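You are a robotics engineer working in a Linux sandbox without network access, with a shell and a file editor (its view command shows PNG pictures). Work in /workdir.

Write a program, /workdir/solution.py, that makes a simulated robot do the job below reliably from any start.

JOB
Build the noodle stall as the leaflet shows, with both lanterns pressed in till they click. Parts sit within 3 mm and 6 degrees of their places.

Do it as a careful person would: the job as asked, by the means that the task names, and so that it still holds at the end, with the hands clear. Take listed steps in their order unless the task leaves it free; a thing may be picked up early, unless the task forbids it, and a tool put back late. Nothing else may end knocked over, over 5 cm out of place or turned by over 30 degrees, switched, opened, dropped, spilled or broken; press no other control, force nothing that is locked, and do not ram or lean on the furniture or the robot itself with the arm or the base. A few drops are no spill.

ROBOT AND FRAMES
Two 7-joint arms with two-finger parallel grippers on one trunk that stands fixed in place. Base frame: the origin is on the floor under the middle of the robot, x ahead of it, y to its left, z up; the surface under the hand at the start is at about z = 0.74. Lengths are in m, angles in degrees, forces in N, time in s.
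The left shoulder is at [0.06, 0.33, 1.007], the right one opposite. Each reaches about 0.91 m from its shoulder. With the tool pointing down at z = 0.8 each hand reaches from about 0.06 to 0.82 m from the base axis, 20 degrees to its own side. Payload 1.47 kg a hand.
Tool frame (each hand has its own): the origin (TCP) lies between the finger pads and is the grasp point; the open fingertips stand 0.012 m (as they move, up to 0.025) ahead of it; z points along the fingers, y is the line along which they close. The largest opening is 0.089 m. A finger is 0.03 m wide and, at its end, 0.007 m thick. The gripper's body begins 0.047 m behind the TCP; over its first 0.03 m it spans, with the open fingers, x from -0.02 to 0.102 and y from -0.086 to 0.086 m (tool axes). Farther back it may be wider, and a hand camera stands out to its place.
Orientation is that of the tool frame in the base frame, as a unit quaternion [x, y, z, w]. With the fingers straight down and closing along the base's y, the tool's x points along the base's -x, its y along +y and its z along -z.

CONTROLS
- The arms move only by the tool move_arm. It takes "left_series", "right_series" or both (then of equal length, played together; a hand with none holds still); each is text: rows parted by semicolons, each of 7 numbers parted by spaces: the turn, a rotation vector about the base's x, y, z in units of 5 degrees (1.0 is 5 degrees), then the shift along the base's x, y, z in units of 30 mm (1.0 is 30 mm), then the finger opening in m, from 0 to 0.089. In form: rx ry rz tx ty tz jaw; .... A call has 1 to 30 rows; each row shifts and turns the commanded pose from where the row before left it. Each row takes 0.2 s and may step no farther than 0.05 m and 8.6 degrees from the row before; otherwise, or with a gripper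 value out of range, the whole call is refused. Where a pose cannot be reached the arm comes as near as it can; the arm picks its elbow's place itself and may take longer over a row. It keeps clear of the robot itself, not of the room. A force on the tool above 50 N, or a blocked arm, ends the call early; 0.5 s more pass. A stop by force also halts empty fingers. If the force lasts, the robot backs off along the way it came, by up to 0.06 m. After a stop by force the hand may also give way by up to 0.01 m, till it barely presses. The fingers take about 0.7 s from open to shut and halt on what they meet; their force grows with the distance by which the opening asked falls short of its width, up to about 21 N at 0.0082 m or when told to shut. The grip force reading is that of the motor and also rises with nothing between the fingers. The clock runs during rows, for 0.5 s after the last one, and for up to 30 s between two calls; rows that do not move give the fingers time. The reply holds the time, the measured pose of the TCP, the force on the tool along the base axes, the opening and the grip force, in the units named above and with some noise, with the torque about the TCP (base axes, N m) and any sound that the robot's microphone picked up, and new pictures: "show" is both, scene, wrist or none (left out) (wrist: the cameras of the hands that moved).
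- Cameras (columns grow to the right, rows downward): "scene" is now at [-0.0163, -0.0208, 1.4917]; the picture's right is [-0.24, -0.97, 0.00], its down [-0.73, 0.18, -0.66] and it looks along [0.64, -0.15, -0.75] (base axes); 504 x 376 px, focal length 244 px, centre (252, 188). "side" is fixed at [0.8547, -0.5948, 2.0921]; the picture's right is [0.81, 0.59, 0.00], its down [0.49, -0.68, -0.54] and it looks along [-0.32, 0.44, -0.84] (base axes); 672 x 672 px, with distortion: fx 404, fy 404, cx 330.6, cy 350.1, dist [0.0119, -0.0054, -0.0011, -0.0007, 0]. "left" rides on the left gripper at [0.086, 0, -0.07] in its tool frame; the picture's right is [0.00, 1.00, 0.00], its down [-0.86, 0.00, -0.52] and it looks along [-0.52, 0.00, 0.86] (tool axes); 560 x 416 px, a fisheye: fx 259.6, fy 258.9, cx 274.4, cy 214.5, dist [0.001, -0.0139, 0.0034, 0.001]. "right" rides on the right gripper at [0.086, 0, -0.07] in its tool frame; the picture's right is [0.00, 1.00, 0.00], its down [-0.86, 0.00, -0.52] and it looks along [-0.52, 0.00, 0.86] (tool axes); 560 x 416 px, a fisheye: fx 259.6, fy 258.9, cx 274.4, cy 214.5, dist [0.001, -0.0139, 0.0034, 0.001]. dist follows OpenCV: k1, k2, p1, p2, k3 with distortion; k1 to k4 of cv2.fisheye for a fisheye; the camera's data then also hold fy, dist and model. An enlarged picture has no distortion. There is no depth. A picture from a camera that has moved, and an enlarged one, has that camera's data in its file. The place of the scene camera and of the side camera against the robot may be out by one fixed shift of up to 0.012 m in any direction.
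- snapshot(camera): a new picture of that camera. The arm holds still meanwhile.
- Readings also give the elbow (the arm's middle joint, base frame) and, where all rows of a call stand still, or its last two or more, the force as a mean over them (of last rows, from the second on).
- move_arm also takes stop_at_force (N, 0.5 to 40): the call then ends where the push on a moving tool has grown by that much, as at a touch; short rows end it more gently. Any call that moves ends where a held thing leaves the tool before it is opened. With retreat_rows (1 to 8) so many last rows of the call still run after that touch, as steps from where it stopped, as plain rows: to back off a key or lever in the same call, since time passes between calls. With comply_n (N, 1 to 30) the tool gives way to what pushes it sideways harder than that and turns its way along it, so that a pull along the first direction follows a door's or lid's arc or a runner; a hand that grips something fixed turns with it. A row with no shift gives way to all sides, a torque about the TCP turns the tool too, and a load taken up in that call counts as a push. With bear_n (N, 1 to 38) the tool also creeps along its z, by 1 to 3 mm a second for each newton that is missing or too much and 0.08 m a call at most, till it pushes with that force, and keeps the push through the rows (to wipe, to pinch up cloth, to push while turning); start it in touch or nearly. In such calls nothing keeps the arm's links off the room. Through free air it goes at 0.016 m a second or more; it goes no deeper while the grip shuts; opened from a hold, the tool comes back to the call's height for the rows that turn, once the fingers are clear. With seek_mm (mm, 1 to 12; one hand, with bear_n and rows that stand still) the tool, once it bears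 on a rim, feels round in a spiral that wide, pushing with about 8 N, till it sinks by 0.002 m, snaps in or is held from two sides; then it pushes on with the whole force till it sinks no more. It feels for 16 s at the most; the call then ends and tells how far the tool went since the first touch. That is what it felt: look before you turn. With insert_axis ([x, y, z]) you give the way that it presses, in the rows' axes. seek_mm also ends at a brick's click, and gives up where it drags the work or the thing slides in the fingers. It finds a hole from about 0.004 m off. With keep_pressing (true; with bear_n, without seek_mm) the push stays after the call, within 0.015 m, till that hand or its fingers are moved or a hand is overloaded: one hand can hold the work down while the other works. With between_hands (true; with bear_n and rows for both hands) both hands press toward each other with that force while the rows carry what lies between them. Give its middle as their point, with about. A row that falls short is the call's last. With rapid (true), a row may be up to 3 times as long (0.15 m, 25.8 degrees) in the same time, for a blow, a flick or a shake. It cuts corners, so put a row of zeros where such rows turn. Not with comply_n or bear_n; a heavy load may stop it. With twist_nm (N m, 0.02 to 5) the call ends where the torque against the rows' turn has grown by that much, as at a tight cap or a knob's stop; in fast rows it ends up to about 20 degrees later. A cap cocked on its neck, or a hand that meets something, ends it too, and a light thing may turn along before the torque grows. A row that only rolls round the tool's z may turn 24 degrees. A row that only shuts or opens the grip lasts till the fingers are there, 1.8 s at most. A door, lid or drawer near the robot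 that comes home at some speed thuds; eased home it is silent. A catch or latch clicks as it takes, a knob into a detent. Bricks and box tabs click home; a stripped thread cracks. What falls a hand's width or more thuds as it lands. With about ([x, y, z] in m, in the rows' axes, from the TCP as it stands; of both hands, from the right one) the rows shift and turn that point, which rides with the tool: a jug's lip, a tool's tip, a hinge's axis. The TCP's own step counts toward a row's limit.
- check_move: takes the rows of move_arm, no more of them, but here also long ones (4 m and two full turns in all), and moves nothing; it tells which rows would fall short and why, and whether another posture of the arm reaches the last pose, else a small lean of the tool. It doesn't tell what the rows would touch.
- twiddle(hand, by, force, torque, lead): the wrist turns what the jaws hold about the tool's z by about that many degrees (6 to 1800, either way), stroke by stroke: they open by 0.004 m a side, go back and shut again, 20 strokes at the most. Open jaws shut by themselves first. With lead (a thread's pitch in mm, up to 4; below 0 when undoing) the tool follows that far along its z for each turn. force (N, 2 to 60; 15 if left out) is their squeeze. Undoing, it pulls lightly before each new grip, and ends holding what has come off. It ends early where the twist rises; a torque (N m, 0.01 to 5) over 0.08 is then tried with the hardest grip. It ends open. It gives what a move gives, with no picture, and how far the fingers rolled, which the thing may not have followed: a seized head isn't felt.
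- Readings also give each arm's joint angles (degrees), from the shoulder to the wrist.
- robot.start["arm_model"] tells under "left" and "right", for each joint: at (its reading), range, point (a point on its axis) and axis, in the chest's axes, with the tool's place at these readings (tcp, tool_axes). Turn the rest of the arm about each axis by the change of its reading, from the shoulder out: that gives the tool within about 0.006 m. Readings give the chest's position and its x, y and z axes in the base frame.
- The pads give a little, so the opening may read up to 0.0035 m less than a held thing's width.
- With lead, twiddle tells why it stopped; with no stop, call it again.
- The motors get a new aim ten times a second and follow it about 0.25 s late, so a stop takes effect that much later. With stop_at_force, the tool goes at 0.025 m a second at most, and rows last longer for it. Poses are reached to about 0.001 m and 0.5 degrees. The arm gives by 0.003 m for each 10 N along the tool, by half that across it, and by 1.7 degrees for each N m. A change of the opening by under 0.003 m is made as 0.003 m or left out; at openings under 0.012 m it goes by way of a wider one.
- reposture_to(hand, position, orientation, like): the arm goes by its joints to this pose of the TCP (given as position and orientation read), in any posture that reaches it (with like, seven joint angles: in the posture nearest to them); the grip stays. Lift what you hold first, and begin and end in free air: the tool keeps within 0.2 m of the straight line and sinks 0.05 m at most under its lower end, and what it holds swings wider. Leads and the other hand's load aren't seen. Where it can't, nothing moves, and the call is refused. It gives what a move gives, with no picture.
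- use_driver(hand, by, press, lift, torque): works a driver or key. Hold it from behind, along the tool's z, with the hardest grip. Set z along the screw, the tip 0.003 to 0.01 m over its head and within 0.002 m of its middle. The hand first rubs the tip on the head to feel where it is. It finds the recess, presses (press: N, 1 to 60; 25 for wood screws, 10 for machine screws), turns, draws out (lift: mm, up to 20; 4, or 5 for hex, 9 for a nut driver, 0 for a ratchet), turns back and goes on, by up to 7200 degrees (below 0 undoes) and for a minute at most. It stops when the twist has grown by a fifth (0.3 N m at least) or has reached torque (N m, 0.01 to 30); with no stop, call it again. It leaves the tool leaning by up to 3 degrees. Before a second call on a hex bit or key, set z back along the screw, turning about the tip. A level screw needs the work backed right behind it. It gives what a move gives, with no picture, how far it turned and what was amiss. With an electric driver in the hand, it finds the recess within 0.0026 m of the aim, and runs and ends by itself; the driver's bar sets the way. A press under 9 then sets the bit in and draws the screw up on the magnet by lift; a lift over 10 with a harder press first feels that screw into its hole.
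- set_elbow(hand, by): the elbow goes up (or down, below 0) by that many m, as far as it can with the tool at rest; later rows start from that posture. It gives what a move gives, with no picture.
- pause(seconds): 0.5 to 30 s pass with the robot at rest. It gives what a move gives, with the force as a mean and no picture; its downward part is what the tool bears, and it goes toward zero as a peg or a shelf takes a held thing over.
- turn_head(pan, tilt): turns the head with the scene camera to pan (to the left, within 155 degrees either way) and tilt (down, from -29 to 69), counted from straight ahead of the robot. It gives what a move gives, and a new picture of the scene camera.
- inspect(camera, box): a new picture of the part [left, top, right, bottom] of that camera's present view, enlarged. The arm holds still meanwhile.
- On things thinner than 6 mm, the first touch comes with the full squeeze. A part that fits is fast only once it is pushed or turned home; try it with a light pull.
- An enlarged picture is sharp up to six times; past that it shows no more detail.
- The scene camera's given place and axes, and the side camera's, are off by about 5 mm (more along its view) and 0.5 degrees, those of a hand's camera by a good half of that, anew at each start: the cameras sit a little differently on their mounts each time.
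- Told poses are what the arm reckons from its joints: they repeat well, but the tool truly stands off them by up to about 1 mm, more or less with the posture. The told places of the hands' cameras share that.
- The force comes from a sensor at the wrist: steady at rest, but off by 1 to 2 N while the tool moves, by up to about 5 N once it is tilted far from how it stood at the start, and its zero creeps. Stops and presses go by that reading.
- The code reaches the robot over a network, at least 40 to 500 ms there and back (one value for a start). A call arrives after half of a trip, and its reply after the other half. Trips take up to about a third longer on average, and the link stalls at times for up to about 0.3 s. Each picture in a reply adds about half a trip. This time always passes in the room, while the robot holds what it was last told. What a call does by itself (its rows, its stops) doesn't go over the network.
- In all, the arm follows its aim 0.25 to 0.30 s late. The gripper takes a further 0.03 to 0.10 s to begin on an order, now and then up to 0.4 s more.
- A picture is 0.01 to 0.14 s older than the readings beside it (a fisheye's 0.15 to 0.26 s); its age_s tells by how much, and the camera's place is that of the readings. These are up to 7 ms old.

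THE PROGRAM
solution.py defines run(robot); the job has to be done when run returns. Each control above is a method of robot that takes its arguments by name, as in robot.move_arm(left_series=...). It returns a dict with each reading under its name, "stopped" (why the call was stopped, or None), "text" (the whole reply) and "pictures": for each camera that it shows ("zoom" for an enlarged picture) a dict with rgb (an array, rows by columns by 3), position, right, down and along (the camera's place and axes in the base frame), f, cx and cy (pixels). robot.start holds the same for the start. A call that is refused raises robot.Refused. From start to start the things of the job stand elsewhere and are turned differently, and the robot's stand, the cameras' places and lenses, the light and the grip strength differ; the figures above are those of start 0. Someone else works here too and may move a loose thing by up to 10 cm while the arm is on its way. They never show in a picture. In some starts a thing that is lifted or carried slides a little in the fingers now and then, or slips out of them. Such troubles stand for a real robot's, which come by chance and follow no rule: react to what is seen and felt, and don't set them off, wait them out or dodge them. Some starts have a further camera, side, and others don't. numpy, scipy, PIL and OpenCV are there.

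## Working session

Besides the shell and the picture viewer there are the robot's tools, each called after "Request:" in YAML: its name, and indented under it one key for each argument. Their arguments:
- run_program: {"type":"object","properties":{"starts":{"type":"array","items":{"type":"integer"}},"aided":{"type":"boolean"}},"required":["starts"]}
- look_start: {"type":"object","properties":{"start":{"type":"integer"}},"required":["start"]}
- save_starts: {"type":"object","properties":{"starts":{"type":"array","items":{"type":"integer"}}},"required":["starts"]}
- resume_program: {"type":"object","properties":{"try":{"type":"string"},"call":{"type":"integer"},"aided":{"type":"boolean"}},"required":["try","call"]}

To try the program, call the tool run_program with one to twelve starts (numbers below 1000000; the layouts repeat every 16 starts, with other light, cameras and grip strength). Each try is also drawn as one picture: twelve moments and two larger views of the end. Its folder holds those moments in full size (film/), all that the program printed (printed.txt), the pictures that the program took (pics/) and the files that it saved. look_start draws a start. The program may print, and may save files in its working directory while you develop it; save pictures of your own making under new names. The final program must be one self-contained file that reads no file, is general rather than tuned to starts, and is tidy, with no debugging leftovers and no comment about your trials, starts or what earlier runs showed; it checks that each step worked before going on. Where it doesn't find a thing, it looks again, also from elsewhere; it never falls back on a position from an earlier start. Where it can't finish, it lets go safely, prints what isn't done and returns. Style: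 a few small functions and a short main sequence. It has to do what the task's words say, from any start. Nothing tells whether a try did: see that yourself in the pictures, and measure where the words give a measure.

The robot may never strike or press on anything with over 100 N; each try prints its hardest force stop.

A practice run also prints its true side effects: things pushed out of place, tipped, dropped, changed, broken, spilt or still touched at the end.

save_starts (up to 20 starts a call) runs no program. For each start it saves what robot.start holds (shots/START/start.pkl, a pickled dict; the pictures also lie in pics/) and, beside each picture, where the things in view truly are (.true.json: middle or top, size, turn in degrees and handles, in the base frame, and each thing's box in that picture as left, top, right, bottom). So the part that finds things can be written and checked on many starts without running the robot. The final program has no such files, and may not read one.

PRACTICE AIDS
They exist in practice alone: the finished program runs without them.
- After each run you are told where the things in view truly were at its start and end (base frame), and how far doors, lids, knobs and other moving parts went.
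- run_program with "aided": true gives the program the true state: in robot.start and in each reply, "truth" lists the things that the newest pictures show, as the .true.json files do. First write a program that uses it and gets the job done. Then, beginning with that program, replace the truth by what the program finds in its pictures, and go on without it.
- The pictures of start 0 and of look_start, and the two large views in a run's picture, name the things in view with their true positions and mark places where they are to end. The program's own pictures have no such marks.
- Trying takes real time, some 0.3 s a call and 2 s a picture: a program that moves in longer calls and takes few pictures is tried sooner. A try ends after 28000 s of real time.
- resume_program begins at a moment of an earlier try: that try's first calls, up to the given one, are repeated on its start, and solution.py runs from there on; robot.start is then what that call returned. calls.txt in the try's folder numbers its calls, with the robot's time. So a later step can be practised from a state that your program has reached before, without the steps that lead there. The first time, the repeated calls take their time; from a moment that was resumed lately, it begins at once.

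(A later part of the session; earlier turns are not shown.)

```bash
cd /workdir; cat src/e_plan.py
```

```text
# ---------------------------------------------------------------- planning

JAWS = pose(turn=180 * unit(X + Y))
GAP = 5


class Ground:
    """A height map of things, in cells of 1 mm, widened by several margins."""
    CORNER, SIZE, MARGINS = np.array([-200, -900]), np.array([1400, 1700]), (2, 5, 9, 16, 55)

    def __init__(self, things, level):
        heights = np.full(self.SIZE, level, np.float32)
        for thing in things:
            for solid in thing.shape.solids:
                corners = carry(thing.T, solid.corners)[:, :2] - self.CORNER
                low, high = (np.clip(v, 0, self.SIZE).astype(int) for v in (corners.min(0), corners.max(0) + 2))
                x, y = (axis + corner for axis, corner in zip(np.ogrid[low[0]:high[0], low[1]:high[1]], self.CORNER))
                top, bottom = np.full(high - low, np.inf), np.full(high - low, -np.inf)
                for a, b, c, d in solid.planes @ inv(thing.T):
                    if c > 1e-4:
                        top = np.minimum(top, (a * x + b * y + d) / -c)
                    else:
                        bottom = np.maximum(bottom, (a * x + b * y + d) / max(-c, 1e-4))
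                patch = heights[low[0]:high[0], low[1]:high[1]]
                np.maximum(patch, top, out=patch, where=top >= bottom)
        self.level, self.maps = level, {}
        for before, margin in zip((0,) + self.MARGINS, self.MARGINS):
            form = cv2.MORPH_ELLIPSE if margin < 20 else cv2.MORPH_RECT
            heights = cv2.dilate(heights, cv2.getStructuringElement(form, (2 * (margin - before) + 1,) * 2))
            self.maps[margin] = heights

    def overlap(self, points, margin):
        """How far each set of points must rise to clear everything within that margin sideways."""
        i, j = np.moveaxis((points[..., :2] - self.CORNER + 0.5).clip(0, self.SIZE - 1).astype(int), -1, 0)
        return (self.maps[margin][i, j] - points[..., 2]).max(-1)

    def arm_overlap(self, arm, poses):
        wrist, elbow = arm.posture(poses)[2:]
        return self.overlap(np.stack([wrist + share * (elbow - wrist) for share in (0, 0.2, 0.4)], -2), 55) + 60

    def crowding(self, arm, poses, hand):
        """A cost for how near the hand comes to things at these poses (inf: it touches)."""
        points = carry(poses, hand.shape.outline)
        costs = [np.where(self.overlap(points, margin) > -1.5, cost, 0) for margin, cost in ((2, np.inf), (5, 3), (9, 1))]
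        return sum(costs) + np.where(self.arm_overlap(arm, poses) > 0, np.inf, 0)

    def rise(self, arm, poses, points):
        """How far these poses must rise for the hand and its load to pass freely."""
        return np.maximum(self.overlap(carry(poses, points), 16) + 14, self.arm_overlap(arm, poses))


def sweep(start, end, whole_turns, bulge, power):
    """Tool poses from start to end, turning about the vertical by so many whole turns more.

    The higher the power, the more upright the tool is on the way.
    """
    leans = [swing(-Z, T[:3, 2]) for T in (start, end)]
    begin, finish = (pose(turn=-lean) @ pose(turn=rotvec(T)) for lean, T in zip(leans, (start, end)))
    yaw, shift = rotvec(finish @ inv(begin))[2] + 360 * whole_turns, (end - start)[:3, 3]
    tilting = norm(leans[1] - leans[0]) if power == 1 else power * norm(leans, axis=1).max()
    t = np.linspace(0, 1, int(max((norm(shift) + 3 * norm(bulge)) / 24, (abs(yaw) + tilting) / 7)) + 2)[:, None]
    at = start[:3, 3] + t * shift + np.sin(np.pi * t) * bulge
    return pose(at, (1 - t) ** power * leans[0] + t ** power * leans[1]) @ spins(t[:, 0] * yaw) @ begin


def route(arm, end, ground, points, onward=()):
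    """The lowest free way for the hand to that pose: straight up, across, and straight down.

    The arm must be able to go on from there through the onward poses. None if there is no such way.
    """
    options = []
    for bulge, power, whole_turns in product((0 * X, -70 * X, 70 * X, 90 * Y, -90 * Y), (1, 4), (0, 1, -1)):
        path = sweep(arm.aim, end, whole_turns, bulge, power)
        roll = np.unwrap(arm.posture(path)[1], period=360)
        roll += 360 * np.round((arm.roll - roll[0]) / 360)
        over_loose = ground.level + 68 - carry(path, points)[..., 2].min(1)
        needed = path[:, 2, 3] + np.maximum(ground.rise(arm, path, points), over_loose).clip(0)
        apart = np.abs(np.subtract.outer(*[np.arange(len(path))] * 2))
        path[:, 2, 3] = (needed - 15 * (apart - 1).clip(0)).max(1)
        strain = arm.posture(path)[0].clip(0, 4).max() + (np.abs(roll[len(path) // 5:]).max() - 165).clip(0) / 10
        options.append((norm(bulge) + len(path) / 2 + np.ptp(np.r_[path[:, 2, 3], end[2, 3]]) + 20 * strain, path))
    for _, path in sorted(options, key=first)[:16]:
        if arm.reaches([*path[:-1:len(path) // 22 + 1], path[-1], end, *onward]):
            return steps_to(arm.aim, path[0], 20) + list(path) + steps_to(path[-1], end, 20)
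    return None


Grip = namedtuple("Grip", "pose width opening cost")


def grip_on(kind, frame, bite, gap, cost):
    """The grip that closes along the frame's x axis, comes along its -z and passes its origin by the bite."""
    points = carry(inv(frame), kind.shape.outline)
    between = points[(np.abs(points[:, 1]) < 15) & (points[:, 2] > -bite) & (points[:, 2] < 25)]
    width = int(round(np.ptp(between[:, 0]))) if len(between) else 0
    if not 3 < width < WIDEST_JAW - 2:
        return None
    T = frame @ pose((between[:, 0].max() - width / 2) * X) @ JAWS @ pose((bite - fingertip(width)) * Z)
    grip = Grip(T, width, min(max(width + 2 * gap, 16), WIDEST_JAW), cost)
    hand = open_hand(grip).shape
    return None if kind.shape.contains(carry(T, hand.outline)) or hand.contains(carry(inv(T), kind.shape.outline)) else grip


def open_hand(grip):
    return gripper(grip.width + 1, grip.opening)


@lru_cache(None)
def proper_grips(kind):
    """The grips by which such a part can be put in, in the part's frame."""
    pitches = range(-180, 180, 10) if kind.round else range(-40, 41, 10)
    grips = []
    for shift, pitch, flip, bite, aside in product(kind.shifts, pitches, (0, 180), kind.bites, kind.asides):
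        frame = pose(kind.hub + shift * Y, pitch * X) @ spins(flip) @ pose(aside * Y)
        end_on = max(0, 1 - angle(carry(frame, (0, 86, 70 + fingertip(kind.width) - bite)) - kind.hub, Z) / 40)
        cost = abs(shift) / 25 + abs(aside) / 14 + 2 * (1 - bite / kind.bites[0]) + 2 * end_on
        grips.append(grip_on(kind, frame, bite, GAP, cost))
    return [grip for grip in grips if grip]


@lru_cache(None)
def makeshift_grips(kind):
    """More grips, which are good enough to move such a part aside."""
    grips = []
    for (y, z, across), pitch, flip in product([(0, kind.hub[2], X), *kind.holds], range(-180, 180, 15), (0, 180)):
        for bite, skew in product((8, 4, 2), (0, -25, 25) if kind.round else (0,)):
            frame = pose((0, y, z), swing(X, across)) @ pose(turn=pitch * X) @ spins(flip + skew)
            grips.append(grip_on(kind, frame, bite, 3, 1 + 6 / bite + abs(skew) / 10))
    return proper_grips(kind) + [grip for grip in grips if grip]


class Station:
    """A place where a part is taken or put down, with the tool's poses there for each grip."""

    def __init__(self, kind, T, grips, ground, shunned=()):
        lying = kind.round and abs(T[2, 2]) < 0.9
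        level = spins(np.degrees(np.arctan2(-T[2, 0], T[2, 1])) if lying else 0)
        self.kind, self.grips, self.ground, self.known = kind, grips, ground, {}
        self.tools = T @ level @ kind.turns @ np.array([grip.pose for grip in grips])[:, None]
        self.doubt = sum(8.0 * (dot(self.tools[..., :3, :3], tool[:3, :3]).sum(-1) > 2.8) for tool in shunned)

    def awkward(self, arm):
        """For each grip and each of the part's turns, what speaks against it for this arm."""
        if arm not in self.known:
            lean, cant = angle(self.tools[..., :3, 2], -Z), np.abs(self.tools[..., 2, 1])
            cost = np.where((lean > 62) | (cant > 0.3), np.inf, lean / 40 + (lean / 45) ** 2 + 10 * cant + self.doubt)
            tools = self.tools[np.isfinite(cost)]
            cost[np.isfinite(cost)] += arm.strain(tools) + arm.strain(raised(tools, 60 + self.kind.sink))
            self.known[arm] = cost
        return self.known[arm]

    def choices(self, arm, grip):
        """The tool poses with this grip that the arm can take, and their whole costs."""
        if (arm, grip) not in self.known:
            cost = self.awkward(arm)[grip]
            tools = self.tools[grip][np.isfinite(cost)]
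            cost = cost[np.isfinite(cost)] + self.ground.crowding(arm, tools, open_hand(self.grips[grip]))
            self.known[arm, grip] = tools[np.isfinite(cost)], cost[np.isfinite(cost)]
        return self.known[arm, grip]


Transfer = namedtuple("Transfer", "cost arm grip here there final", defaults=(np.inf, None, None, None, None, True))


def plan_transfer(start, end, arms):
    """The best arm, and its poses here and there, to take a part from one station to another in one grip."""
    best, costs = Transfer(), np.array([grip.cost for grip in start.grips])
    for rank, arm in enumerate(arms):
        least = rank + costs + start.awkward(arm).min(1) + end.awkward(arm).min(1)
        for grip in np.argsort(least):
            if least[grip] >= best.cost:
                break
            here, cost_here = start.choices(arm, grip)
            there, cost_there = end.choices(arm, grip) if len(here) else ((), ())
            if len(there):
                rolls = arm.posture(here)[1][:, None], arm.posture(there)[1]
                turning = np.abs(rolls[0] - rolls[1]) / 300 + np.abs(rolls[0] - arm.roll) / 600
                total = rank + costs[grip] + cost_here[:, None] + cost_there + turning
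                i, j = np.unravel_index(np.argmin(total), total.shape)
                if total[i, j] < best.cost:
                    best = Transfer(total[i, j], arm, start.grips[grip], here[i], there[j])
    return best


def free_places(part, base, ground):
    """Pairs of poses on the mat to let the part go in and for it to rest in, near and well clear ones first."""
    places = np.array(list(product(range(-210, 61, 30), range(-390, 391, 30), [MAT_TOP], range(0, 360, 30))))
    pairs = base @ pose(places[:, :3], places[:, 3:] * Z)[:, None, None] @ np.array(part.kind.stages)
    pairs = np.random.default_rng(0).permutation(pairs.reshape(-1, 2, 4, 4))[:2500]
    x, y, _ = np.moveaxis(carry(inv(base) @ pairs[:, 1], part.shape.corners), -1, 0)
    on_mat = ((x > -230) & (x < 80) & (np.abs(y) < 410)).all(1)
    pairs = pairs[on_mat & (ground.overlap(carry(pairs[:, 1], part.shape.outline), 16) < 1)]
    crowding = ground.overlap(carry(pairs[:, 1], part.shape.corners), 55).clip(10)
    return pairs[np.argsort(crowding + norm(pairs[:, 1, :3, 3] - part.hub, axis=1) / 10)]


def plan_direct(part, goal, arms, ground):
    """The transfer that takes the part to the goal in one grip."""
    end = Station(part.kind, goal, proper_grips(part.kind), ground)
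    return plan_transfer(Station(part.kind, part.T, end.grips, ground, part.failed_grips), end, arms)


def plan_detour(part, goal, arms, base, ground):
    """The transfer to a place on the mat from which the part can be taken to the goal."""
    kind, best = part.kind, Transfer()
    start = Station(kind, part.T, makeshift_grips(kind), ground, part.failed_grips)
    end = Station(kind, goal, proper_grips(kind), ground)
    if plan_transfer(start, start, arms).arm:
        for tried, (T, rest) in enumerate(free_places(part, base, ground)[:150]):
            if tried > 20 and best.cost < 40:
                break
            cost = 2 + min(plan_transfer(Station(kind, rest, end.grips, ground), end, arms).cost, 40)
            if cost < best.cost:
                move = plan_transfer(start, Station(kind, raised(T, 3), start.grips, ground), arms)
                best = min(best, move._replace(cost=cost + move.cost, final=False), key=first)
    return best


def plan_look(point, arms, ground, things, distance, slant, roll, aside):
    """The arm and the tool pose to see the point from about that distance and slant, at about that roll."""
    leans = [0 * X] + [lean * carry(spins(way), X) for lean in (12, 25, 40) for way in range(0, 360, 30)]
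    turns = (pose(turn=leans)[:, None] @ spins(range(0, 360, 15)) @ DOWN).reshape(-1, 4, 4)
    hand, options = gripper(LOOKING_JAW, LOOKING_JAW).shape.outline, []
    for (rank, arm), stretch in product(enumerate(arms), (1, 1.3, 1.7)):
        cameras = turns @ arm.mount
        sight = unit(cameras[:, :3, :3] @ (aside, -0.14, 1))
        poses = pose(point - stretch * distance * sight - cameras[:, :3, 3]) @ turns
        wanted = arm.roll if roll is None else roll
        costs = (2 * rank + 5 * (stretch - 1) + arm.strain(poses) + angle(turns[:, :3, 2], -Z) / 40
                 + np.abs(angle(sight, -Z) - slant) / 15 + np.abs(arm.posture(poses)[1] - wanted) / 60)
        options += [(cost, arm, T) for cost, T in zip(costs, poses) if cost < np.inf]
    for screens, (_, arm, T) in product((things, []), sorted(options, key=first)[:1500]):
        if ground.rise(arm, T, hand) < 0 and not hidden(point[None], (T @ arm.mount)[:3, 3], screens)[0]:
            return arm, T
    raise Trouble("no free place to look from")
```

```bash
cd /workdir; cat src/f_bench.py
```

```text
# ---------------------------------------------------------------- the bench

SHOULDER = Kind("shoulder", Shape(lathe(WHITE, (85, -400), (85, 70))), WHITE, downs=())
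TABLE_HEIGHT = 740
SPOTS = [(-180, -170, 20), (-180, -420, 20), (80, -420, 20), (80, -170, 20),
         (40, 100, 20), (20, 320, 20), (-180, 320, 20), (-180, 70, 20)]

# How far a pose may be off, in shifts and turns: of a part just spotted, one seen from afar, one that
# stands in a known place, and (along the tool's axes) one that is held and one that slid in the fingers.
SPOTTED, RESTING, STEADY = (3, 3, 3, 4, 4, 5), (4, 4, 1.5, 2, 2, 5), (1, 1, 0.7, 0.7, 0.7, 1)
HELD, SLID = (2, 0.7, 2, 1.5, 3, 1.5), np.array((7, 0.7, 7, 1.5, 10, 1.5))


class Bench:
    """What the robot knows of its bench, and its means of looking and moving there."""

    def __init__(self, robot):
        self.head, self.arms, self.busy = Head(robot), [Arm(robot, "right"), Arm(robot, "left")], None
        self.base, self.leaflet, self.parts = Thing(BASE), Thing(LEAFLET), [Thing(kind) for kind, _ in PACKED]

    def things(self, *without):
        """Everything whose place is known, but for these."""
        fixed = [Thing(SHOULDER, pose(arm.shoulder)) for arm in self.arms] + [Thing(BENCH, self.base.T)]
        return [t for t in fixed + [self.base, self.leaflet] + self.parts if t.T is not None and t not in without]

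    def ground(self, *without):
        return Ground(self.things(*without), self.base.T[2, 3] + TABLE_TOP)

    def floor(self, points, level=None):
        """The height of the table, mat or base under these points (NaN off the table); the mat's for None."""
        if level:
            return level if points is None else np.where(norm(points[:, :2], axis=1) < 1000, level, np.nan)
        if points is None:
            return self.base.T[2, 3] + MAT_TOP
        x, y, _ = carry(inv(self.base.T), points[:, :2] @ np.eye(2, 3)).T
        zones = [(abs(x + 20) < 85) & (abs(y) < 100), (abs(x + 75.5) < 163.5) & (abs(y) < 418),
                 (abs(x - 50) < 335) & (abs(y) < 620) & ((x < 110) | (y > -360))]
        heights = self.base.T[2, 3] + np.select(zones, (0, MAT_TOP, TABLE_TOP), np.nan)
        if self.leaflet.T is not None:
            x, y, _ = carry(inv(self.leaflet.T), points[:, :2] @ np.eye(2, 3) + self.leaflet.T[2, 3] * Z).T
            heights[(x > 0) & (abs(y) < 210)] = np.nan
        return heights

    def headroom(self, arm, T, least):
        """How far over that pose the hand, and what it holds, is in free air."""
        return max(least, self.ground(arm.load).rise(arm, T, arm.outline()))

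    def travel(self, arm, T, onward=()):
        """Take the hand, and what it holds, to that pose. The other arm is put out of the way first."""
        if self.busy not in (arm, None):
            self.park(self.busy)
        self.busy = arm
        self.arms.sort(key=lambda other: other is not arm)
        if not self.steer(arm, T, onward):
            self.park(arm)
            self.busy = arm
            if not self.steer(arm, T, onward):
                raise Trouble(f"there is no free way for the {arm.side} arm")

    def steer(self, arm, T, onward=()):
        arm.lift_elbow()
        path = route(arm, T, self.ground(arm.load), arm.outline(), onward)
        if path and not arm.follow(path):
            raise Trouble(f"the {arm.side} arm did not get through")
        arm.lift_elbow()
        return bool(path)

    def parking(self, arm):
        """A pose out of the other arm's way, from which the hand's camera sees the base."""
        aside = np.clip(arm.shoulder[1], max(-250, self.base.T[1, 3] - 460 - arm.shoulder[1]), 250)
        at = arm.shoulder + (np.sqrt(310 ** 2 - aside ** 2), aside, 220)
        x, y, _ = self.base.hub - at
        return pose(at, np.degrees(np.arctan2(y, x)) * Z) @ pose(turn=-20 * Y) @ DOWN @ pose(200 * Z)

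    def park(self, arm):
        arm.jaw = arm.jaw if arm.load else WIDEST_JAW
        if not self.steer(arm, self.parking(arm)):
            arm.move(raised(arm.aim, max(0, self.base.T[2, 3] + 380 - arm.T[2, 3])))
            arm.untwist()
            if not self.steer(arm, self.parking(arm)):
                raise Trouble(f"the {arm.side} arm cannot get out of the way")
        if arm.twisted():
            arm.untwist()
        self.busy = None

    def look_at(self, point, radius, distance=250, slant=22, roll=None, aside=0, arms=None, past=()):
        """Bring a hand camera before the point and picture what lies round it."""
        arm, T = plan_look(point, arms or self.arms, self.ground(), self.things(*past), distance, slant, roll, aside)
        arm.jaw = LOOKING_JAW
        self.travel(arm, T)
        return arm.look(point + circle(radius, 0))

    def find(self, thing, views):
        """Search the pictures for a thing whose place is not known. Returns whether it was found."""
        others, ground = self.things(thing), self.ground(thing)
        colours, best = [view.colours(others) for view in views], (0.95, None)
        poses = guesses(thing.kind, views, colours, self.floor)
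        for thing.T in [T for T in poses if np.mean(ground.overlap(carry(T, thing.shape.skin)[:, None], 2) > 5) < 0.15][:10]:
            support = fit(thing, views, others, SPOTTED)
            if support > 0.55:
                score = support + colour_fill(thing.shape, thing.T[None], views, colours)[0]
                best = max(best, (score, thing.T), key=first)
        thing.T, thing.lost = best[1], False
        if thing.T is not None and thing.kind is ROOF:
            thing.T = max(thing.T @ spins((0, 180)), key=lambda T: ribbing(T, views))
        return thing.T is not None

    def search(self, part):
        """Look for a part that is not where it was thought to be: there first, then all over the bench."""
        spots = carry(self.base.T, SPOTS)
        if part.T is not None:
            last = np.r_[part.hub[:2], spots[0, 2]]
            spots = np.r_[[last, last], spots[np.argsort(norm(spots - last, axis=1))]]
        views, before = [], part.T
        for spot, (slant, roll) in [*zip(spots, cycle([(0, None), (35, None)])), *zip(spots, cycle([(35, -90), (35, 90)]))]:
            part.T = before
            views.append(self.look_at(spot, 170, 260, slant, roll))
            if self.find(part, views[-3:]):
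                return
        raise DeadEnd(f"the {part.kind.name} is not to be seen")

    def watch(self, arm, points):
        """Pictures of these points on the stall from this arm, the other arm and the head, all tied to the base."""
        whole, result = np.r_[carry(self.base.T, PLATE.corners), points], []
        for eye in (*sorted(self.arms, key=lambda other: other is not arm), self.head):
            views = [eye.look(whole)] + ([eye.look(points)] if eye is arm else [])
            for view in views:
                view.screens = [arm.hand()]
            seen = Thing(BASE, self.base.T)
            if fit(seen, views, self.things(self.base), (2, 2, 1.5, 0.1, 0.1, 0.3)) > 0.55:
                change = self.base.T @ inv(seen.T)
                eye.correct(change)
                for view in views:
                    view.T = change @ view.T
            elif eye is not arm:
                continue
            result += views
        return result

    def find_base(self):
        """Find the base with the head camera, turning the head if need be."""
        for pan in (None, 0, -30, 30):
            if pan is not None:
                self.head.turn(pan)
            self.base.T = self.spot_base(self.head.look())
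            if self.base.T is not None:
                return
        raise Trouble("the base is not to be seen")

    def spot_base(self, view):
        poses = guesses(BASE_ON_MAT, [view], [view.colours([])], lambda points: self.floor(points, TABLE_HEIGHT))
        return best_fit(BASE, poses, [view], (8, 8, 5, 0, 0, 4), 0.6)

    def find_leaflet(self):
        """Clear the arms from before the head camera and find the leaflet, which stands behind the base."""
        for arm in self.arms:
            arm.move(raised(arm.aim, max(0, self.base.T[2, 3] + 300 - arm.T[2, 3])))
        for arm in self.arms[::-1]:
            self.park(arm)
        view = self.head.look(carry(self.base.T, box(WHITE, 400, 600, -30, 280, 100).corners))
        fit(self.base, [view], [], (4, 4, 4, 0, 0, 2))
        poses = [self.base.T @ pose((x, y, TABLE_TOP), yaw * Z)
                 for x, y, yaw in product((120, 180), (-50, 0, 50, 100), (-4, 4, 12))]
        self.leaflet.T = best_fit(LEAFLET, poses, [view], (25, 20, 2, 0, 1, 5), 0.5)

    def calibrate(self, arm, leading):
        """Find how the hand's camera sits on its mount, and the base's pose, from several sides."""
        looks = [(30, -125, 0.5), (20, -60, -0.5), (25, 0, 0.5), (48, 60, 0), (30, 125, -0.5)][::1 if arm.roll < 0 else -1]
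        views, before = [], self.base.T
        for slant, roll, aside in looks:
            view = self.look_at(carry(self.base.T, -20 * X), 135, 240, slant, roll, aside, [arm], [self.base])
            seen = self.spot_base(view)
            if seen is not None:
                self.base.T = seen if leading else self.base.T
                views.append(view)
        if len(views) < 2:
            raise Trouble(f"the {arm.side} hand's camera does not show the base")
        told, seen = views[0].T, Thing(BASE, self.base.T)
        for _ in range(2):
            fit(seen, views, [], (4, 4, 4, 0.05, 0.05, 1), camera_spread=(3, 3, 3, 0.3, 0.3, 0.3))
        arm.correction = inv(told) @ views[0].T
        if leading:
            change, self.base.T = seen.T @ inv(before), seen.T
            self.head.correct(change)
            if self.leaflet.T is not None:
                self.leaflet.T = change @ self.leaflet.T
        arm.correct(self.base.T @ inv(seen.T))

    def survey(self):
        """Look over the whole bench for the parts."""
        views = [self.look_at(spot, 200, 300) for spot in carry(self.base.T, SPOTS)]
        for part, (_, rack) in zip(self.parts, PACKED):
            part.T = rack and self.base.T @ pose(rack)
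        for part in self.parts:
            if part.T is None:
                self.find(part, views)
```

```bash
cd /workdir; cat src/g_job.py; cat dev/debug.py dev/goon.py dev/build.py
```

```text
# ---------------------------------------------------------------- the job

def choose(bench, kind, goal):
    """The best next transfer toward getting a part of that kind to the goal, and the part that it moves."""
    loose = [part for part in bench.parts if part.goal is None]
    spare = [part for part in loose if part.kind is kind]
    for part in loose:
        if part.T is None or part.lost:
            bench.search(part)
    options = [(plan_direct(part, goal, bench.arms, bench.ground(part)), part) for part in spare]
    if all(move.cost > 12 for move, _ in options):
        options += [(plan_detour(part, goal, bench.arms, bench.base.T, bench.ground(part)), part) for part in spare]
    move, part = min(options, key=lambda option: option[0].cost)
    if move.arm:
        return move, part
    gaps = [(norm(other.corners - part.hub, axis=1).min(), other) for other in loose]
    for gap, other in sorted(gaps, key=first):
        if other is not part and gap < 110 and other.corners[:, 2].max() > part.hub[2]:
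            place = bench.base.T @ next(place for sort, place in STEPS if sort is other.kind)
            move = plan_detour(other, place, bench.arms, bench.base.T, bench.ground(other))
            if move.arm:
                return move, other
    raise DeadEnd(f"there is no way to grip the {kind.name}")


def approach(bench, kind, goal):
    """Bring the open hand over the part to take next and make sure of it. Returns the part and its transfer."""
    for _ in range(5):
        move, part = choose(bench, kind, goal)
        arm, before = move.arm, part.T
        if arm.twisted():
            bench.park(arm)
        arm.jaw = LOOKING_JAW
        bench.travel(arm, raised(move.here, bench.headroom(arm, move.here, 45)), [move.here])
        if measure(part, [arm.look(part.corners)], bench.things(part), (STEADY, RESTING)) < 0.55:
            part.T, part.lost = before, True
        elif max(map(norm, part.error(before))) < 6:
            return part, move._replace(here=part.T @ inv(before) @ move.here)
    raise Trouble(f"the {kind.name} does not stay in its place")


def take(part, move):
    """Grip the part as planned, and lift it."""
    kind, arm, here, width = part.kind, move.arm, move.here, move.grip.width
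    arm.jaw = move.grip.opening
    part.failed_grips.append(here)
    arm.settle(raised(here, max(arm.T[2, 3] - here[2, 3], 20)), 0.6)
    height = arm.aim[2, 3] - here[2, 3]
    if height > 20 and arm.lower(height - 15, 6, 5) or arm.lower(arm.T[2, 3] - here[2, 3], 5, 2):
        if arm.T[2, 3] - here[2, 3] > 2.5:
            raise Trouble(f"the fingers met something on the way to the {kind.name}")
        arm.move(raised(arm.aim, 1.5))
    offset = inv(arm.T) @ here
    if abs(offset[1, 3]) > 2.5:
        raise Trouble(f"the hand does not get to the {kind.name}")
    arm.grip(0)
    if not (max(width - 3.5, 2.5) if move.final else 2.5) < arm.width < width + 2:
        part.lost = True
        raise Trouble(f"the fingers missed the {kind.name}")
    part.failed_grips.clear()
    arm.load, arm.span, arm.origin = part, arm.width, part.T
    arm.hold = pose(offset[:3, 3] * (1, 0, 1), rotvec(offset) * Y) @ inv(here) @ part.T
    arm.move(raised(arm.aim, 25), 4)


def adapt(bench, kind, seat, views):
    """The seat, moved along with the parts that bear it as the pictures show them."""
    bearers = [part for part in bench.parts if part.kind is kind.bearer and part.goal is not None and part.kind.bearer]
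    meant, found = [], []
    for part in bearers:
        seen = Thing(part.kind, part.T)
        if fit(seen, views, bench.things(part), STEADY) > 0.6 and seen.sits(part.goal):
            part.T = seen.T
        marks = part.kind.hub + np.outer(PAIR, 50 * Y)
        meant.append(carry(part.aligned(part.goal), marks))
        found.append(carry(part.T, marks))
    if not bearers:
        return seat
    meant, found = np.concatenate(meant), np.concatenate(found)
    a, b = ((points - points.mean(0))[:, :2] @ (1, 1j) for points in (meant, found))
    return pose(found.mean(0), np.angle(np.vdot(a, b), deg=True) * Z) @ pose(-meant.mean(0)) @ seat


def sight(bench, arm, seat):
    """Measure how the part lies in the hand and where its seat is. Returns that seat."""
    part = arm.load
    views = bench.watch(arm, np.r_[part.corners, carry(seat, part.shape.corners)])
    if measure(part, views, bench.things(part), (HELD, SLID, SLID * (2, 1, 2, 1, 2, 1)), arm.T) < 0.4:
        raise Trouble(f"the {part.kind.name} is not to be seen in the hand")
    arm.hold = inv(arm.T) @ part.T
    return adapt(bench, part.kind, seat, views)


def push_home(arm, T, feel):
    """From just over the seat, take the tool down to this pose. Returns whether the part went in."""
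    kind = arm.load.kind

    def height():
        return arm.T[2, 3] - T[2, 3]

    arm.settle(raised(T, kind.sink + 5))
    arm.lower(kind.sink + 9, 6, 1)
    for radius in (2, 3):
        if kind.bearer is POST and height() > 1.5:
            arm.wiggle(radius)
            arm.lower(height() + 4, 6, 1)
    if height() > (3 if kind is LANTERN else 1.5):
        arm.press(7)
    if feel and kind.bearer is not POST and height() > kind.sink - 2.5:
        arm.seek(3 if kind.bearer is None else 5, 6)
    if kind is LANTERN:
        return height() < 4 and (arm.press(25) or arm.press(32) or height() < 0.8)
    return height() < 2.5


def insert(bench, arm, seat):
    """Put the held part into its seat."""
    part, kind, sink = arm.load, arm.load.kind, arm.load.kind.sink
    T = seat @ inv(arm.hold)
    bench.travel(arm, raised(T, bench.headroom(arm, T, sink + 15)), [T])
    for attempt in range(6):
        T = sight(bench, arm, seat) @ inv(arm.hold)
        height = arm.aim[2, 3] - T[2, 3]
        if height > sink + 25:
            arm.move(raised(T, height))
            if arm.lower(height - sink - 15, 6, 5):
                raise Trouble(f"the {part.kind.name} met something over its place")
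            T = sight(bench, arm, seat) @ inv(arm.hold)
        if push_home(arm, T, attempt % 2 or not kind.bearer) and (kind is LANTERN or part.sits(sight(bench, arm, seat))):
            return
        arm.move(raised(arm.aim, T[2, 3] + sink + 8 - arm.T[2, 3]), 3)
    raise Trouble(f"the {part.kind.name} does not go in")


def let_go(bench, arm):
    """Open the hand and take it up clear of the part."""
    arm.load = None
    arm.grip(min(max(arm.span + 2 * GAP, 16), WIDEST_JAW))
    arm.move(raised(arm.aim, 20), 4)
    arm.move(raised(arm.aim, bench.headroom(arm, arm.aim, 20)))
    arm.grip(LOOKING_JAW)


def set_down(bench, arm, T):
    """Put the held part down on the mat, with the tool in about this pose."""
    bench.travel(arm, raised(T, bench.headroom(arm, T, 20)), [T])
    arm.settle(arm.aim, 0.8)
    arm.lower(arm.T[2, 3] - T[2, 3] - 4, 6, 5) or arm.lower(12, 4, 1)
    arm.load.lost = True
    let_go(bench, arm)


def back_off(bench):
    """After a mishap: take the working hand straight up, and put what it holds back where it came from."""
    arm = bench.busy
    if arm:
        arm.aim = arm.T
        if not arm.load:
            arm.grip(max(arm.width + 6, 16) if arm.jaw == 0 else arm.jaw)
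        arm.follow(steps_to(arm.aim, raised(arm.aim, bench.headroom(arm, arm.aim, 30)), 6))
        if arm.load:
            with suppress(Trouble):
                set_down(bench, arm, raised(arm.origin, 3) @ inv(arm.hold))


def build_in(bench, kind, goal):
    """Take a part of that kind to the goal, and see that it sits there."""
    for _ in range(10):
        try:
            part, move = approach(bench, kind, goal)
            arm = move.arm
            take(part, move)
            if not move.final:
                set_down(bench, arm, move.there)
                continue
            insert(bench, arm, Thing(kind, move.there @ inv(move.here) @ arm.origin).aligned(goal))
            let_go(bench, arm)
            part.lost = fit(part, bench.watch(arm, part.corners), bench.things(part), STEADY) < 0.5
            if kind is LANTERN or not part.lost and part.sits(goal):
                part.T, part.goal, part.lost = part.T if kind.bearer else part.aligned(goal), goal, False
                return
        except Trouble as trouble:
            print(f"Trying again: {trouble}.")
            back_off(bench)
    raise DeadEnd(f"the {kind.name} could not be put in")


def prepare(bench):
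    bench.find_base()
    bench.find_leaflet()
    for rank, arm in enumerate(sorted(bench.arms, key=lambda arm: norm(arm.shoulder - bench.base.hub))):
        bench.calibrate(arm, rank == 0)
    bench.survey()


def unfinished(bench):
    """The leaflet's steps that are still to do."""
    steps = [(kind, goal if bench.base.T is None else bench.base.T @ goal) for kind, goal in STEPS]
    return [(kind, goal) for kind, goal in steps
            if not any(part.kind is kind and np.array_equal(part.goal, goal) for part in bench.parts)]


def build(bench):
    for kind, goal in unfinished(bench):
        build_in(bench, kind, goal)


def withdraw(bench):
    """Lay down what is still held, and take the working hand away from the stall."""
    with suppress(Trouble):
        back_off(bench)
    with suppress(Trouble):
        if bench.busy:
            bench.park(bench.busy)


def run(robot):
    bench = Bench(robot)
    try:
        prepare(bench)
        build(bench)
    except (Trouble, DeadEnd) as reason:
        print(f"Stopping: {reason}.")
    withdraw(bench)
    missing = [kind.name for kind, _ in unfinished(bench)]
    print(f"Not put in: {', '.join(missing)}." if missing else "The stall is built.")
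# ======================================================= DEVELOPMENT ONLY
import pickle, time, traceback, base64
np.set_printoptions(precision=2, suppress=True, linewidth=200)
_LOG = dict(views=[], fits=[], finds=[], states=[]); _S = dict(clock=0, t0=time.time(), bench=None, depth=0, zoom=0, calls=0)
_F = []
def _say(*a):
    if not _F: _F.append(open('debug.txt', 'w'))
    print(f"[{_S['clock']:.0f}|{_S['calls']}]", *a, file=_F[0], flush=True)
def _rel(T):
    B = _S['bench'].base.T
    T = T if B is None else inv(B) @ T
    return f"{T[:3,3].round(1)} tilt {min(angle(T[:3,2],Z),angle(T[:3,2],-Z)):.1f} yaw {np.degrees(np.arctan2(T[1,0],T[0,0])):.1f}"
def _off(part, goal):
    G = part.aligned(goal); return f"foot {(part.T - G)[:3, 3]} rot {rotvec(part.T @ inv(G))}"
def _wrap(owner, name):
    def deco(f):
        old = owner[name] if isinstance(owner, dict) else getattr(owner, name)
        new = lambda *a, **k: f(old, *a, **k)
        owner.__setitem__(name, new) if isinstance(owner, dict) else setattr(owner, name, new)
    return deco
_G = globals()
class _Proxy:
    def __init__(s, r): s.r, s.start, s.Refused = r, r.start, r.Refused
    def __getattr__(s, n):
        def call(**k):
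            _S['calls'] += 1
            try: reply = getattr(s.r, n)(**k)
            except s.Refused as e: _S['text'] = f'REFUSED {e}'; _say('  REFUSED', n, str(e)[:150]); raise
            _S['clock'] = reply.get('clock', _S['clock']); _S['text'] = reply['text']; return reply
        return call
def _state(things): return [(t.kind.name, t.T.copy()) for t in things if t.T is not None]
def _slim(p): return {k: (v.shape if k == 'rgb' else np.asarray(v).tolist()) for k, v in p.items()}
def _fat(p): return dict(p, rgb=np.zeros(p['rgb']))
def _dump(b):
    arms = [{k: (_slim(v) if k == 'lens' else b.parts.index(v) if k == 'load' and v else v) for k, v in vars(a).items() if k not in ('robot', 'reply')} for a in b.arms]
    return pickle.dumps(dict(arms=arms, busy=b.busy and b.busy.side, head=(_slim(b.head.lens), b.head.drift), base=b.base.T, leaflet=b.leaflet.T, parts=[(p.T, p.goal, p.lost) for p in b.parts], calls=_S['calls']))
def _restore(robot, data):
    d = pickle.loads(data); b = Bench.__new__(Bench); b.head, b.arms = Head.__new__(Head), []; vars(b.head).update(robot=robot, lens=_fat(d['head'][0]), drift=d['head'][1])
    b.base, b.leaflet, b.parts = Thing(BASE, d['base']), Thing(LEAFLET, d['leaflet']), [Thing(k) for k, _ in PACKED]
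    for p, (T, goal, *lost) in zip(b.parts, d['parts']): p.T, p.goal, p.lost = T, goal, any(lost)
    for a in d['arms']:
        arm = Arm.__new__(Arm); arm.bias = a['force']; arm.span = a['width']; arm.joints = np.array([0, 0, 0, 0, 0, 90, 0]); arm.turn_sign = 1 if a['side'] == 'right' else -1; vars(arm).update(a, robot=robot, lens=_fat(a['lens']), load=None if a['load'] is None else b.parts[a['load']]); b.arms.append(arm)
    b.busy = next((a for a in b.arms if a.side == d['busy']), None); _S.update(bench=b, calls=d['calls']); return b
def _mark(label, *extra): _LOG['states'].append((_S['calls'], label, _dump(_S['bench']), extra))
@_wrap(Bench, '__init__')
def _(old, s, robot): _S['bench'] = s; old(s, robot)
@_wrap(Arm, 'read')
def _(old, s, reply):
    old(s, reply); s.reply = reply
    extra = [l for l in reply['text'].split('\n') if not l.startswith(('clock', 'left_', 'right_', 'chest', 'head', 'stopped')) and 'joints allow' not in l]
    if reply['stopped'] and 'as was asked' not in reply['stopped'] or extra: _say('    !', (reply['stopped'] or '').split('hand): ')[-1][:110], '|', ' / '.join(extra)[:200])
@_wrap(Arm, 'follow')
def _(old, s, path, **k):
    ok = old(s, path, **k); d = (s.T - path[-1])[:3, 3]
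    if ok and not k and norm(d) > 1.8: _say('      off by', d, s.reply[s.side + '_joint angles'])
    if not ok and not k: _say('    follow failed', s.side, 'want', _rel(path[-1]), 'at', _rel(s.T), s.reply[s.side + '_joint angles'], s.force)
    return ok
@_wrap(Arm, 'reaches')
def _(old, s, path):
    r = old(s, path)
    if not r and _S.get('nr') != _S['calls'] - 1: _say('      no reach', _S.get('text', '').replace('\n', ' ')[:150])
    if not r: _S['nr'] = _S['calls']
    return r
@_wrap(Bench, 'travel')
def _(old, s, arm, *a):
    old(s, arm, *a); j = np.array(arm.reply[arm.side + '_joint angles'])
    if arm.load or abs(j[[0, 2, 4]]).max() > 110 or j[5] < 15: _say('      joints', arm.side, j.round())
@_wrap(Arm, 'lift_elbow')
def _(old, s):
    T = s.T; j = s.reply[s.side + '_joint angles'] if hasattr(s, 'reply') else 0; old(s)
    if norm((s.T - T)[:3, 3]) > 1.5 or T is not s.T and 'reach' in s.text: _say('      elbow moved tool', (s.T - T)[:3, 3], j, s.reply[s.side + '_joint angles'])
@_wrap(Arm, 'lower')
def _(old, s, distance, force, *a):
    z = s.T[2, 3]; r = old(s, distance, force, *a)
    if r or s.load: _say(f'    lower {distance:.1f} F{force}: went {z - s.T[2, 3]:.1f} hit {r} f {s.force}', s.load and _rel(s.load.T) or '')
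    return r
@_wrap(Arm, 'seek')
def _(old, s, *a):
    T = s.T; r = old(s, *a); _say('    seek', a, 'went', (s.T - T)[:3, 3], 'f', s.force, s.load and _rel(s.load.T) or ''); return r
@_wrap(Arm, 'press')
def _(old, s, *a):
    T = s.T; r = old(s, *a); _say('    press', a, 'went', (s.T - T)[:3, 3], 'f', s.force, s.load and _rel(s.load.T) or ''); return r
@_wrap(Arm, 'relax')
def _(old, s, *a):
    T, f = s.T, s.force; r = old(s, *a)
    if s.T is not T: _say('      relax from f', f, 'went', (s.T - T)[:3, 3], rotvec(s.T @ inv(T)))
@_wrap(Arm, 'grip')
def _(old, s, w):
    old(s, w)
    if w == 0: _say('    shut', s.side, f'{s.width:.1f}', _rel(s.T), 'roll', round(s.roll), 'f', s.force)
@_wrap(Arm, 'correct')
def _(old, s, change):
    T = _S['bench'].base.T; old(s, change); d = (change @ T - T)[:3, 3]
    if norm(d) > 1.5: _say('    corrected', s.side, d, rotvec(change))
@_wrap(_G, 'enlarge')
def _(old, robot, camera, *a):
    p = old(robot, camera, *a); p['n'] = _S['zoom']; p['call'] = _S['calls']; _S['zoom'] += 1; return p
@_wrap(View, '__init__')
def _(old, s, picture, *a):
    old(s, picture, *a); s.n = picture.get('n')
    b = _S['bench']; arm = b.busy or b.arms[0]
    _LOG['views'].append(dict(picture={k: v for k, v in picture.items() if k != 'rgb'}, camera=s.T, tool=arm.T, width=[round(arm.width)]))
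@_wrap(_G, 'fit')
def _(old, thing, views, others, spread, *a, **k):
    T0 = thing.T.copy(); cams = [v.T.copy() for v in views]; r = old(thing, views, others, spread, *a, **k)
    if not _S['depth']:
        _LOG['fits'].append(dict(kind=thing.kind.name, T0=T0, T=thing.T.copy(), views=[v.n for v in views], cams=cams, others=_state(others), spread=spread, a=a, k=k, r=r))
        d = carry(thing.T, thing.kind.hub) - carry(T0, thing.kind.hub)
        if r < 0.62 or thing.kind is not BASE and (norm(d) > 0.6 or norm(rotvec(thing.T @ inv(T0))) > 1.2):
            _say(f"  fit#{len(_LOG['fits'])-1}", thing.kind.name, [v.n for v in views], f"{r:.2f}", 'moved', d.round(1), rotvec(thing.T @ inv(T0)).round(1))
    return r
@_wrap(Bench, 'find')
def _(old, s, thing, views, *a):
    others = _state(s.things(thing)); _S['depth'] += 1
    try: r = old(s, thing, views, *a)
    finally: _S['depth'] -= 1
    _LOG['finds'].append(dict(kind=thing.kind.name, T=thing.T, views=[v.n for v in views], others=others))
    _say(f"  find#{len(_LOG['finds'])-1}", thing.kind.name, views[-1].n, r and _rel(thing.T)); return r
@_wrap(_G, 'best_fit')
def _(old, *a):
    _S['depth'] += 1
    try: return old(*a)
    finally: _S['depth'] -= 1
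@_wrap(Bench, 'calibrate')
def _(old, s, arm, *a):
    old(s, arm, *a); _say('calibrated', arm.side, arm.correction[:3, 3], rotvec(arm.correction), 'base', s.base.T[:3, 3], rotvec(s.base.T))
@_wrap(_G, 'build_in')
def _(old, b, kind, goal):
    _say('STEP', kind.name, _rel(goal)); _mark('step')
    try: old(b, kind, goal)
    except DeadEnd as e:
        _say('  DEADEND', e); print('DEADEND', e)
        if b.busy and b.busy.load or not _G.get('_GO_ON'): raise
        _S['skipped'] = _S.get('skipped', 0) + 1
        if _S['skipped'] > 2: raise
    for part in b.parts:
        if part.goal is goal: _say('  DONE', kind.name, _off(Thing(kind, _LOG['fits'][-1]['T']), goal))
@_wrap(_G, 'insert')
def _(old, b, arm, seat, *a):
    _mark('insert', seat); return old(b, arm, seat, *a)
@_wrap(_G, 'back_off')
def _(old, b, *a):
    old(b, *a); _mark('mishap')
@_wrap(_G, 'choose')
def _(old, *a):
    t = time.time(); m, part = old(*a)
    if m.cost > 9 or not m.final: _say('  plan', part.kind.name, _rel(part.T), f'cost {m.cost:.1f} final {m.final} {time.time() - t:.0f}s')
    return m, part
@_wrap(Arm, 'untwist')
def _(old, s):
    j = s.joints; old(s); _say('      untwist', s.side, j.round(), s.joints.round())
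@_wrap(_G, 'sight')
def _(old, b, arm, seat):
    r = old(b, arm, seat); _say('  sight', _off(arm.load, r), '| seat', (r - seat)[:3, 3] if arm.load.kind.bearer else ''); return r
@_wrap(Trouble, '__init__')
def _(old, s, *a): old(s, *a); _say('  TROUBLE', *a)
@_wrap(_G, 'run')
def _(old, robot):
    try: (_G.get('_resumed') or old)(_Proxy(robot))
    except (Trouble, DeadEnd) as e: print("ENDED", e)
    except Exception: print(traceback.format_exc()[-900:])
    finally:
        _LOG['end'] = _state(_S['bench'].things()) if _S['bench'].base.T is not None else []
        pickle.dump(_LOG, open('log.pkl', 'wb')); _say('end', f"{time.time()-_S['t0']:.0f}s real")
_GO_ON=True
import sys,glob
s=''.join(open(f).read() for f in sorted(glob.glob('/workdir/src/*.py')))
open('/workdir/dev/prog.py','w').write(s)
for extra in sys.argv[1:]: s+='\n\n'+open(f'/workdir/dev/{extra}.py').read()
open('/workdir/solution.py','w').write(s)
compile(s,'solution.py','exec'); print(len(s.splitlines()),'lines')

import runpy; runpy.run_path('/workdir/solution.py')
```

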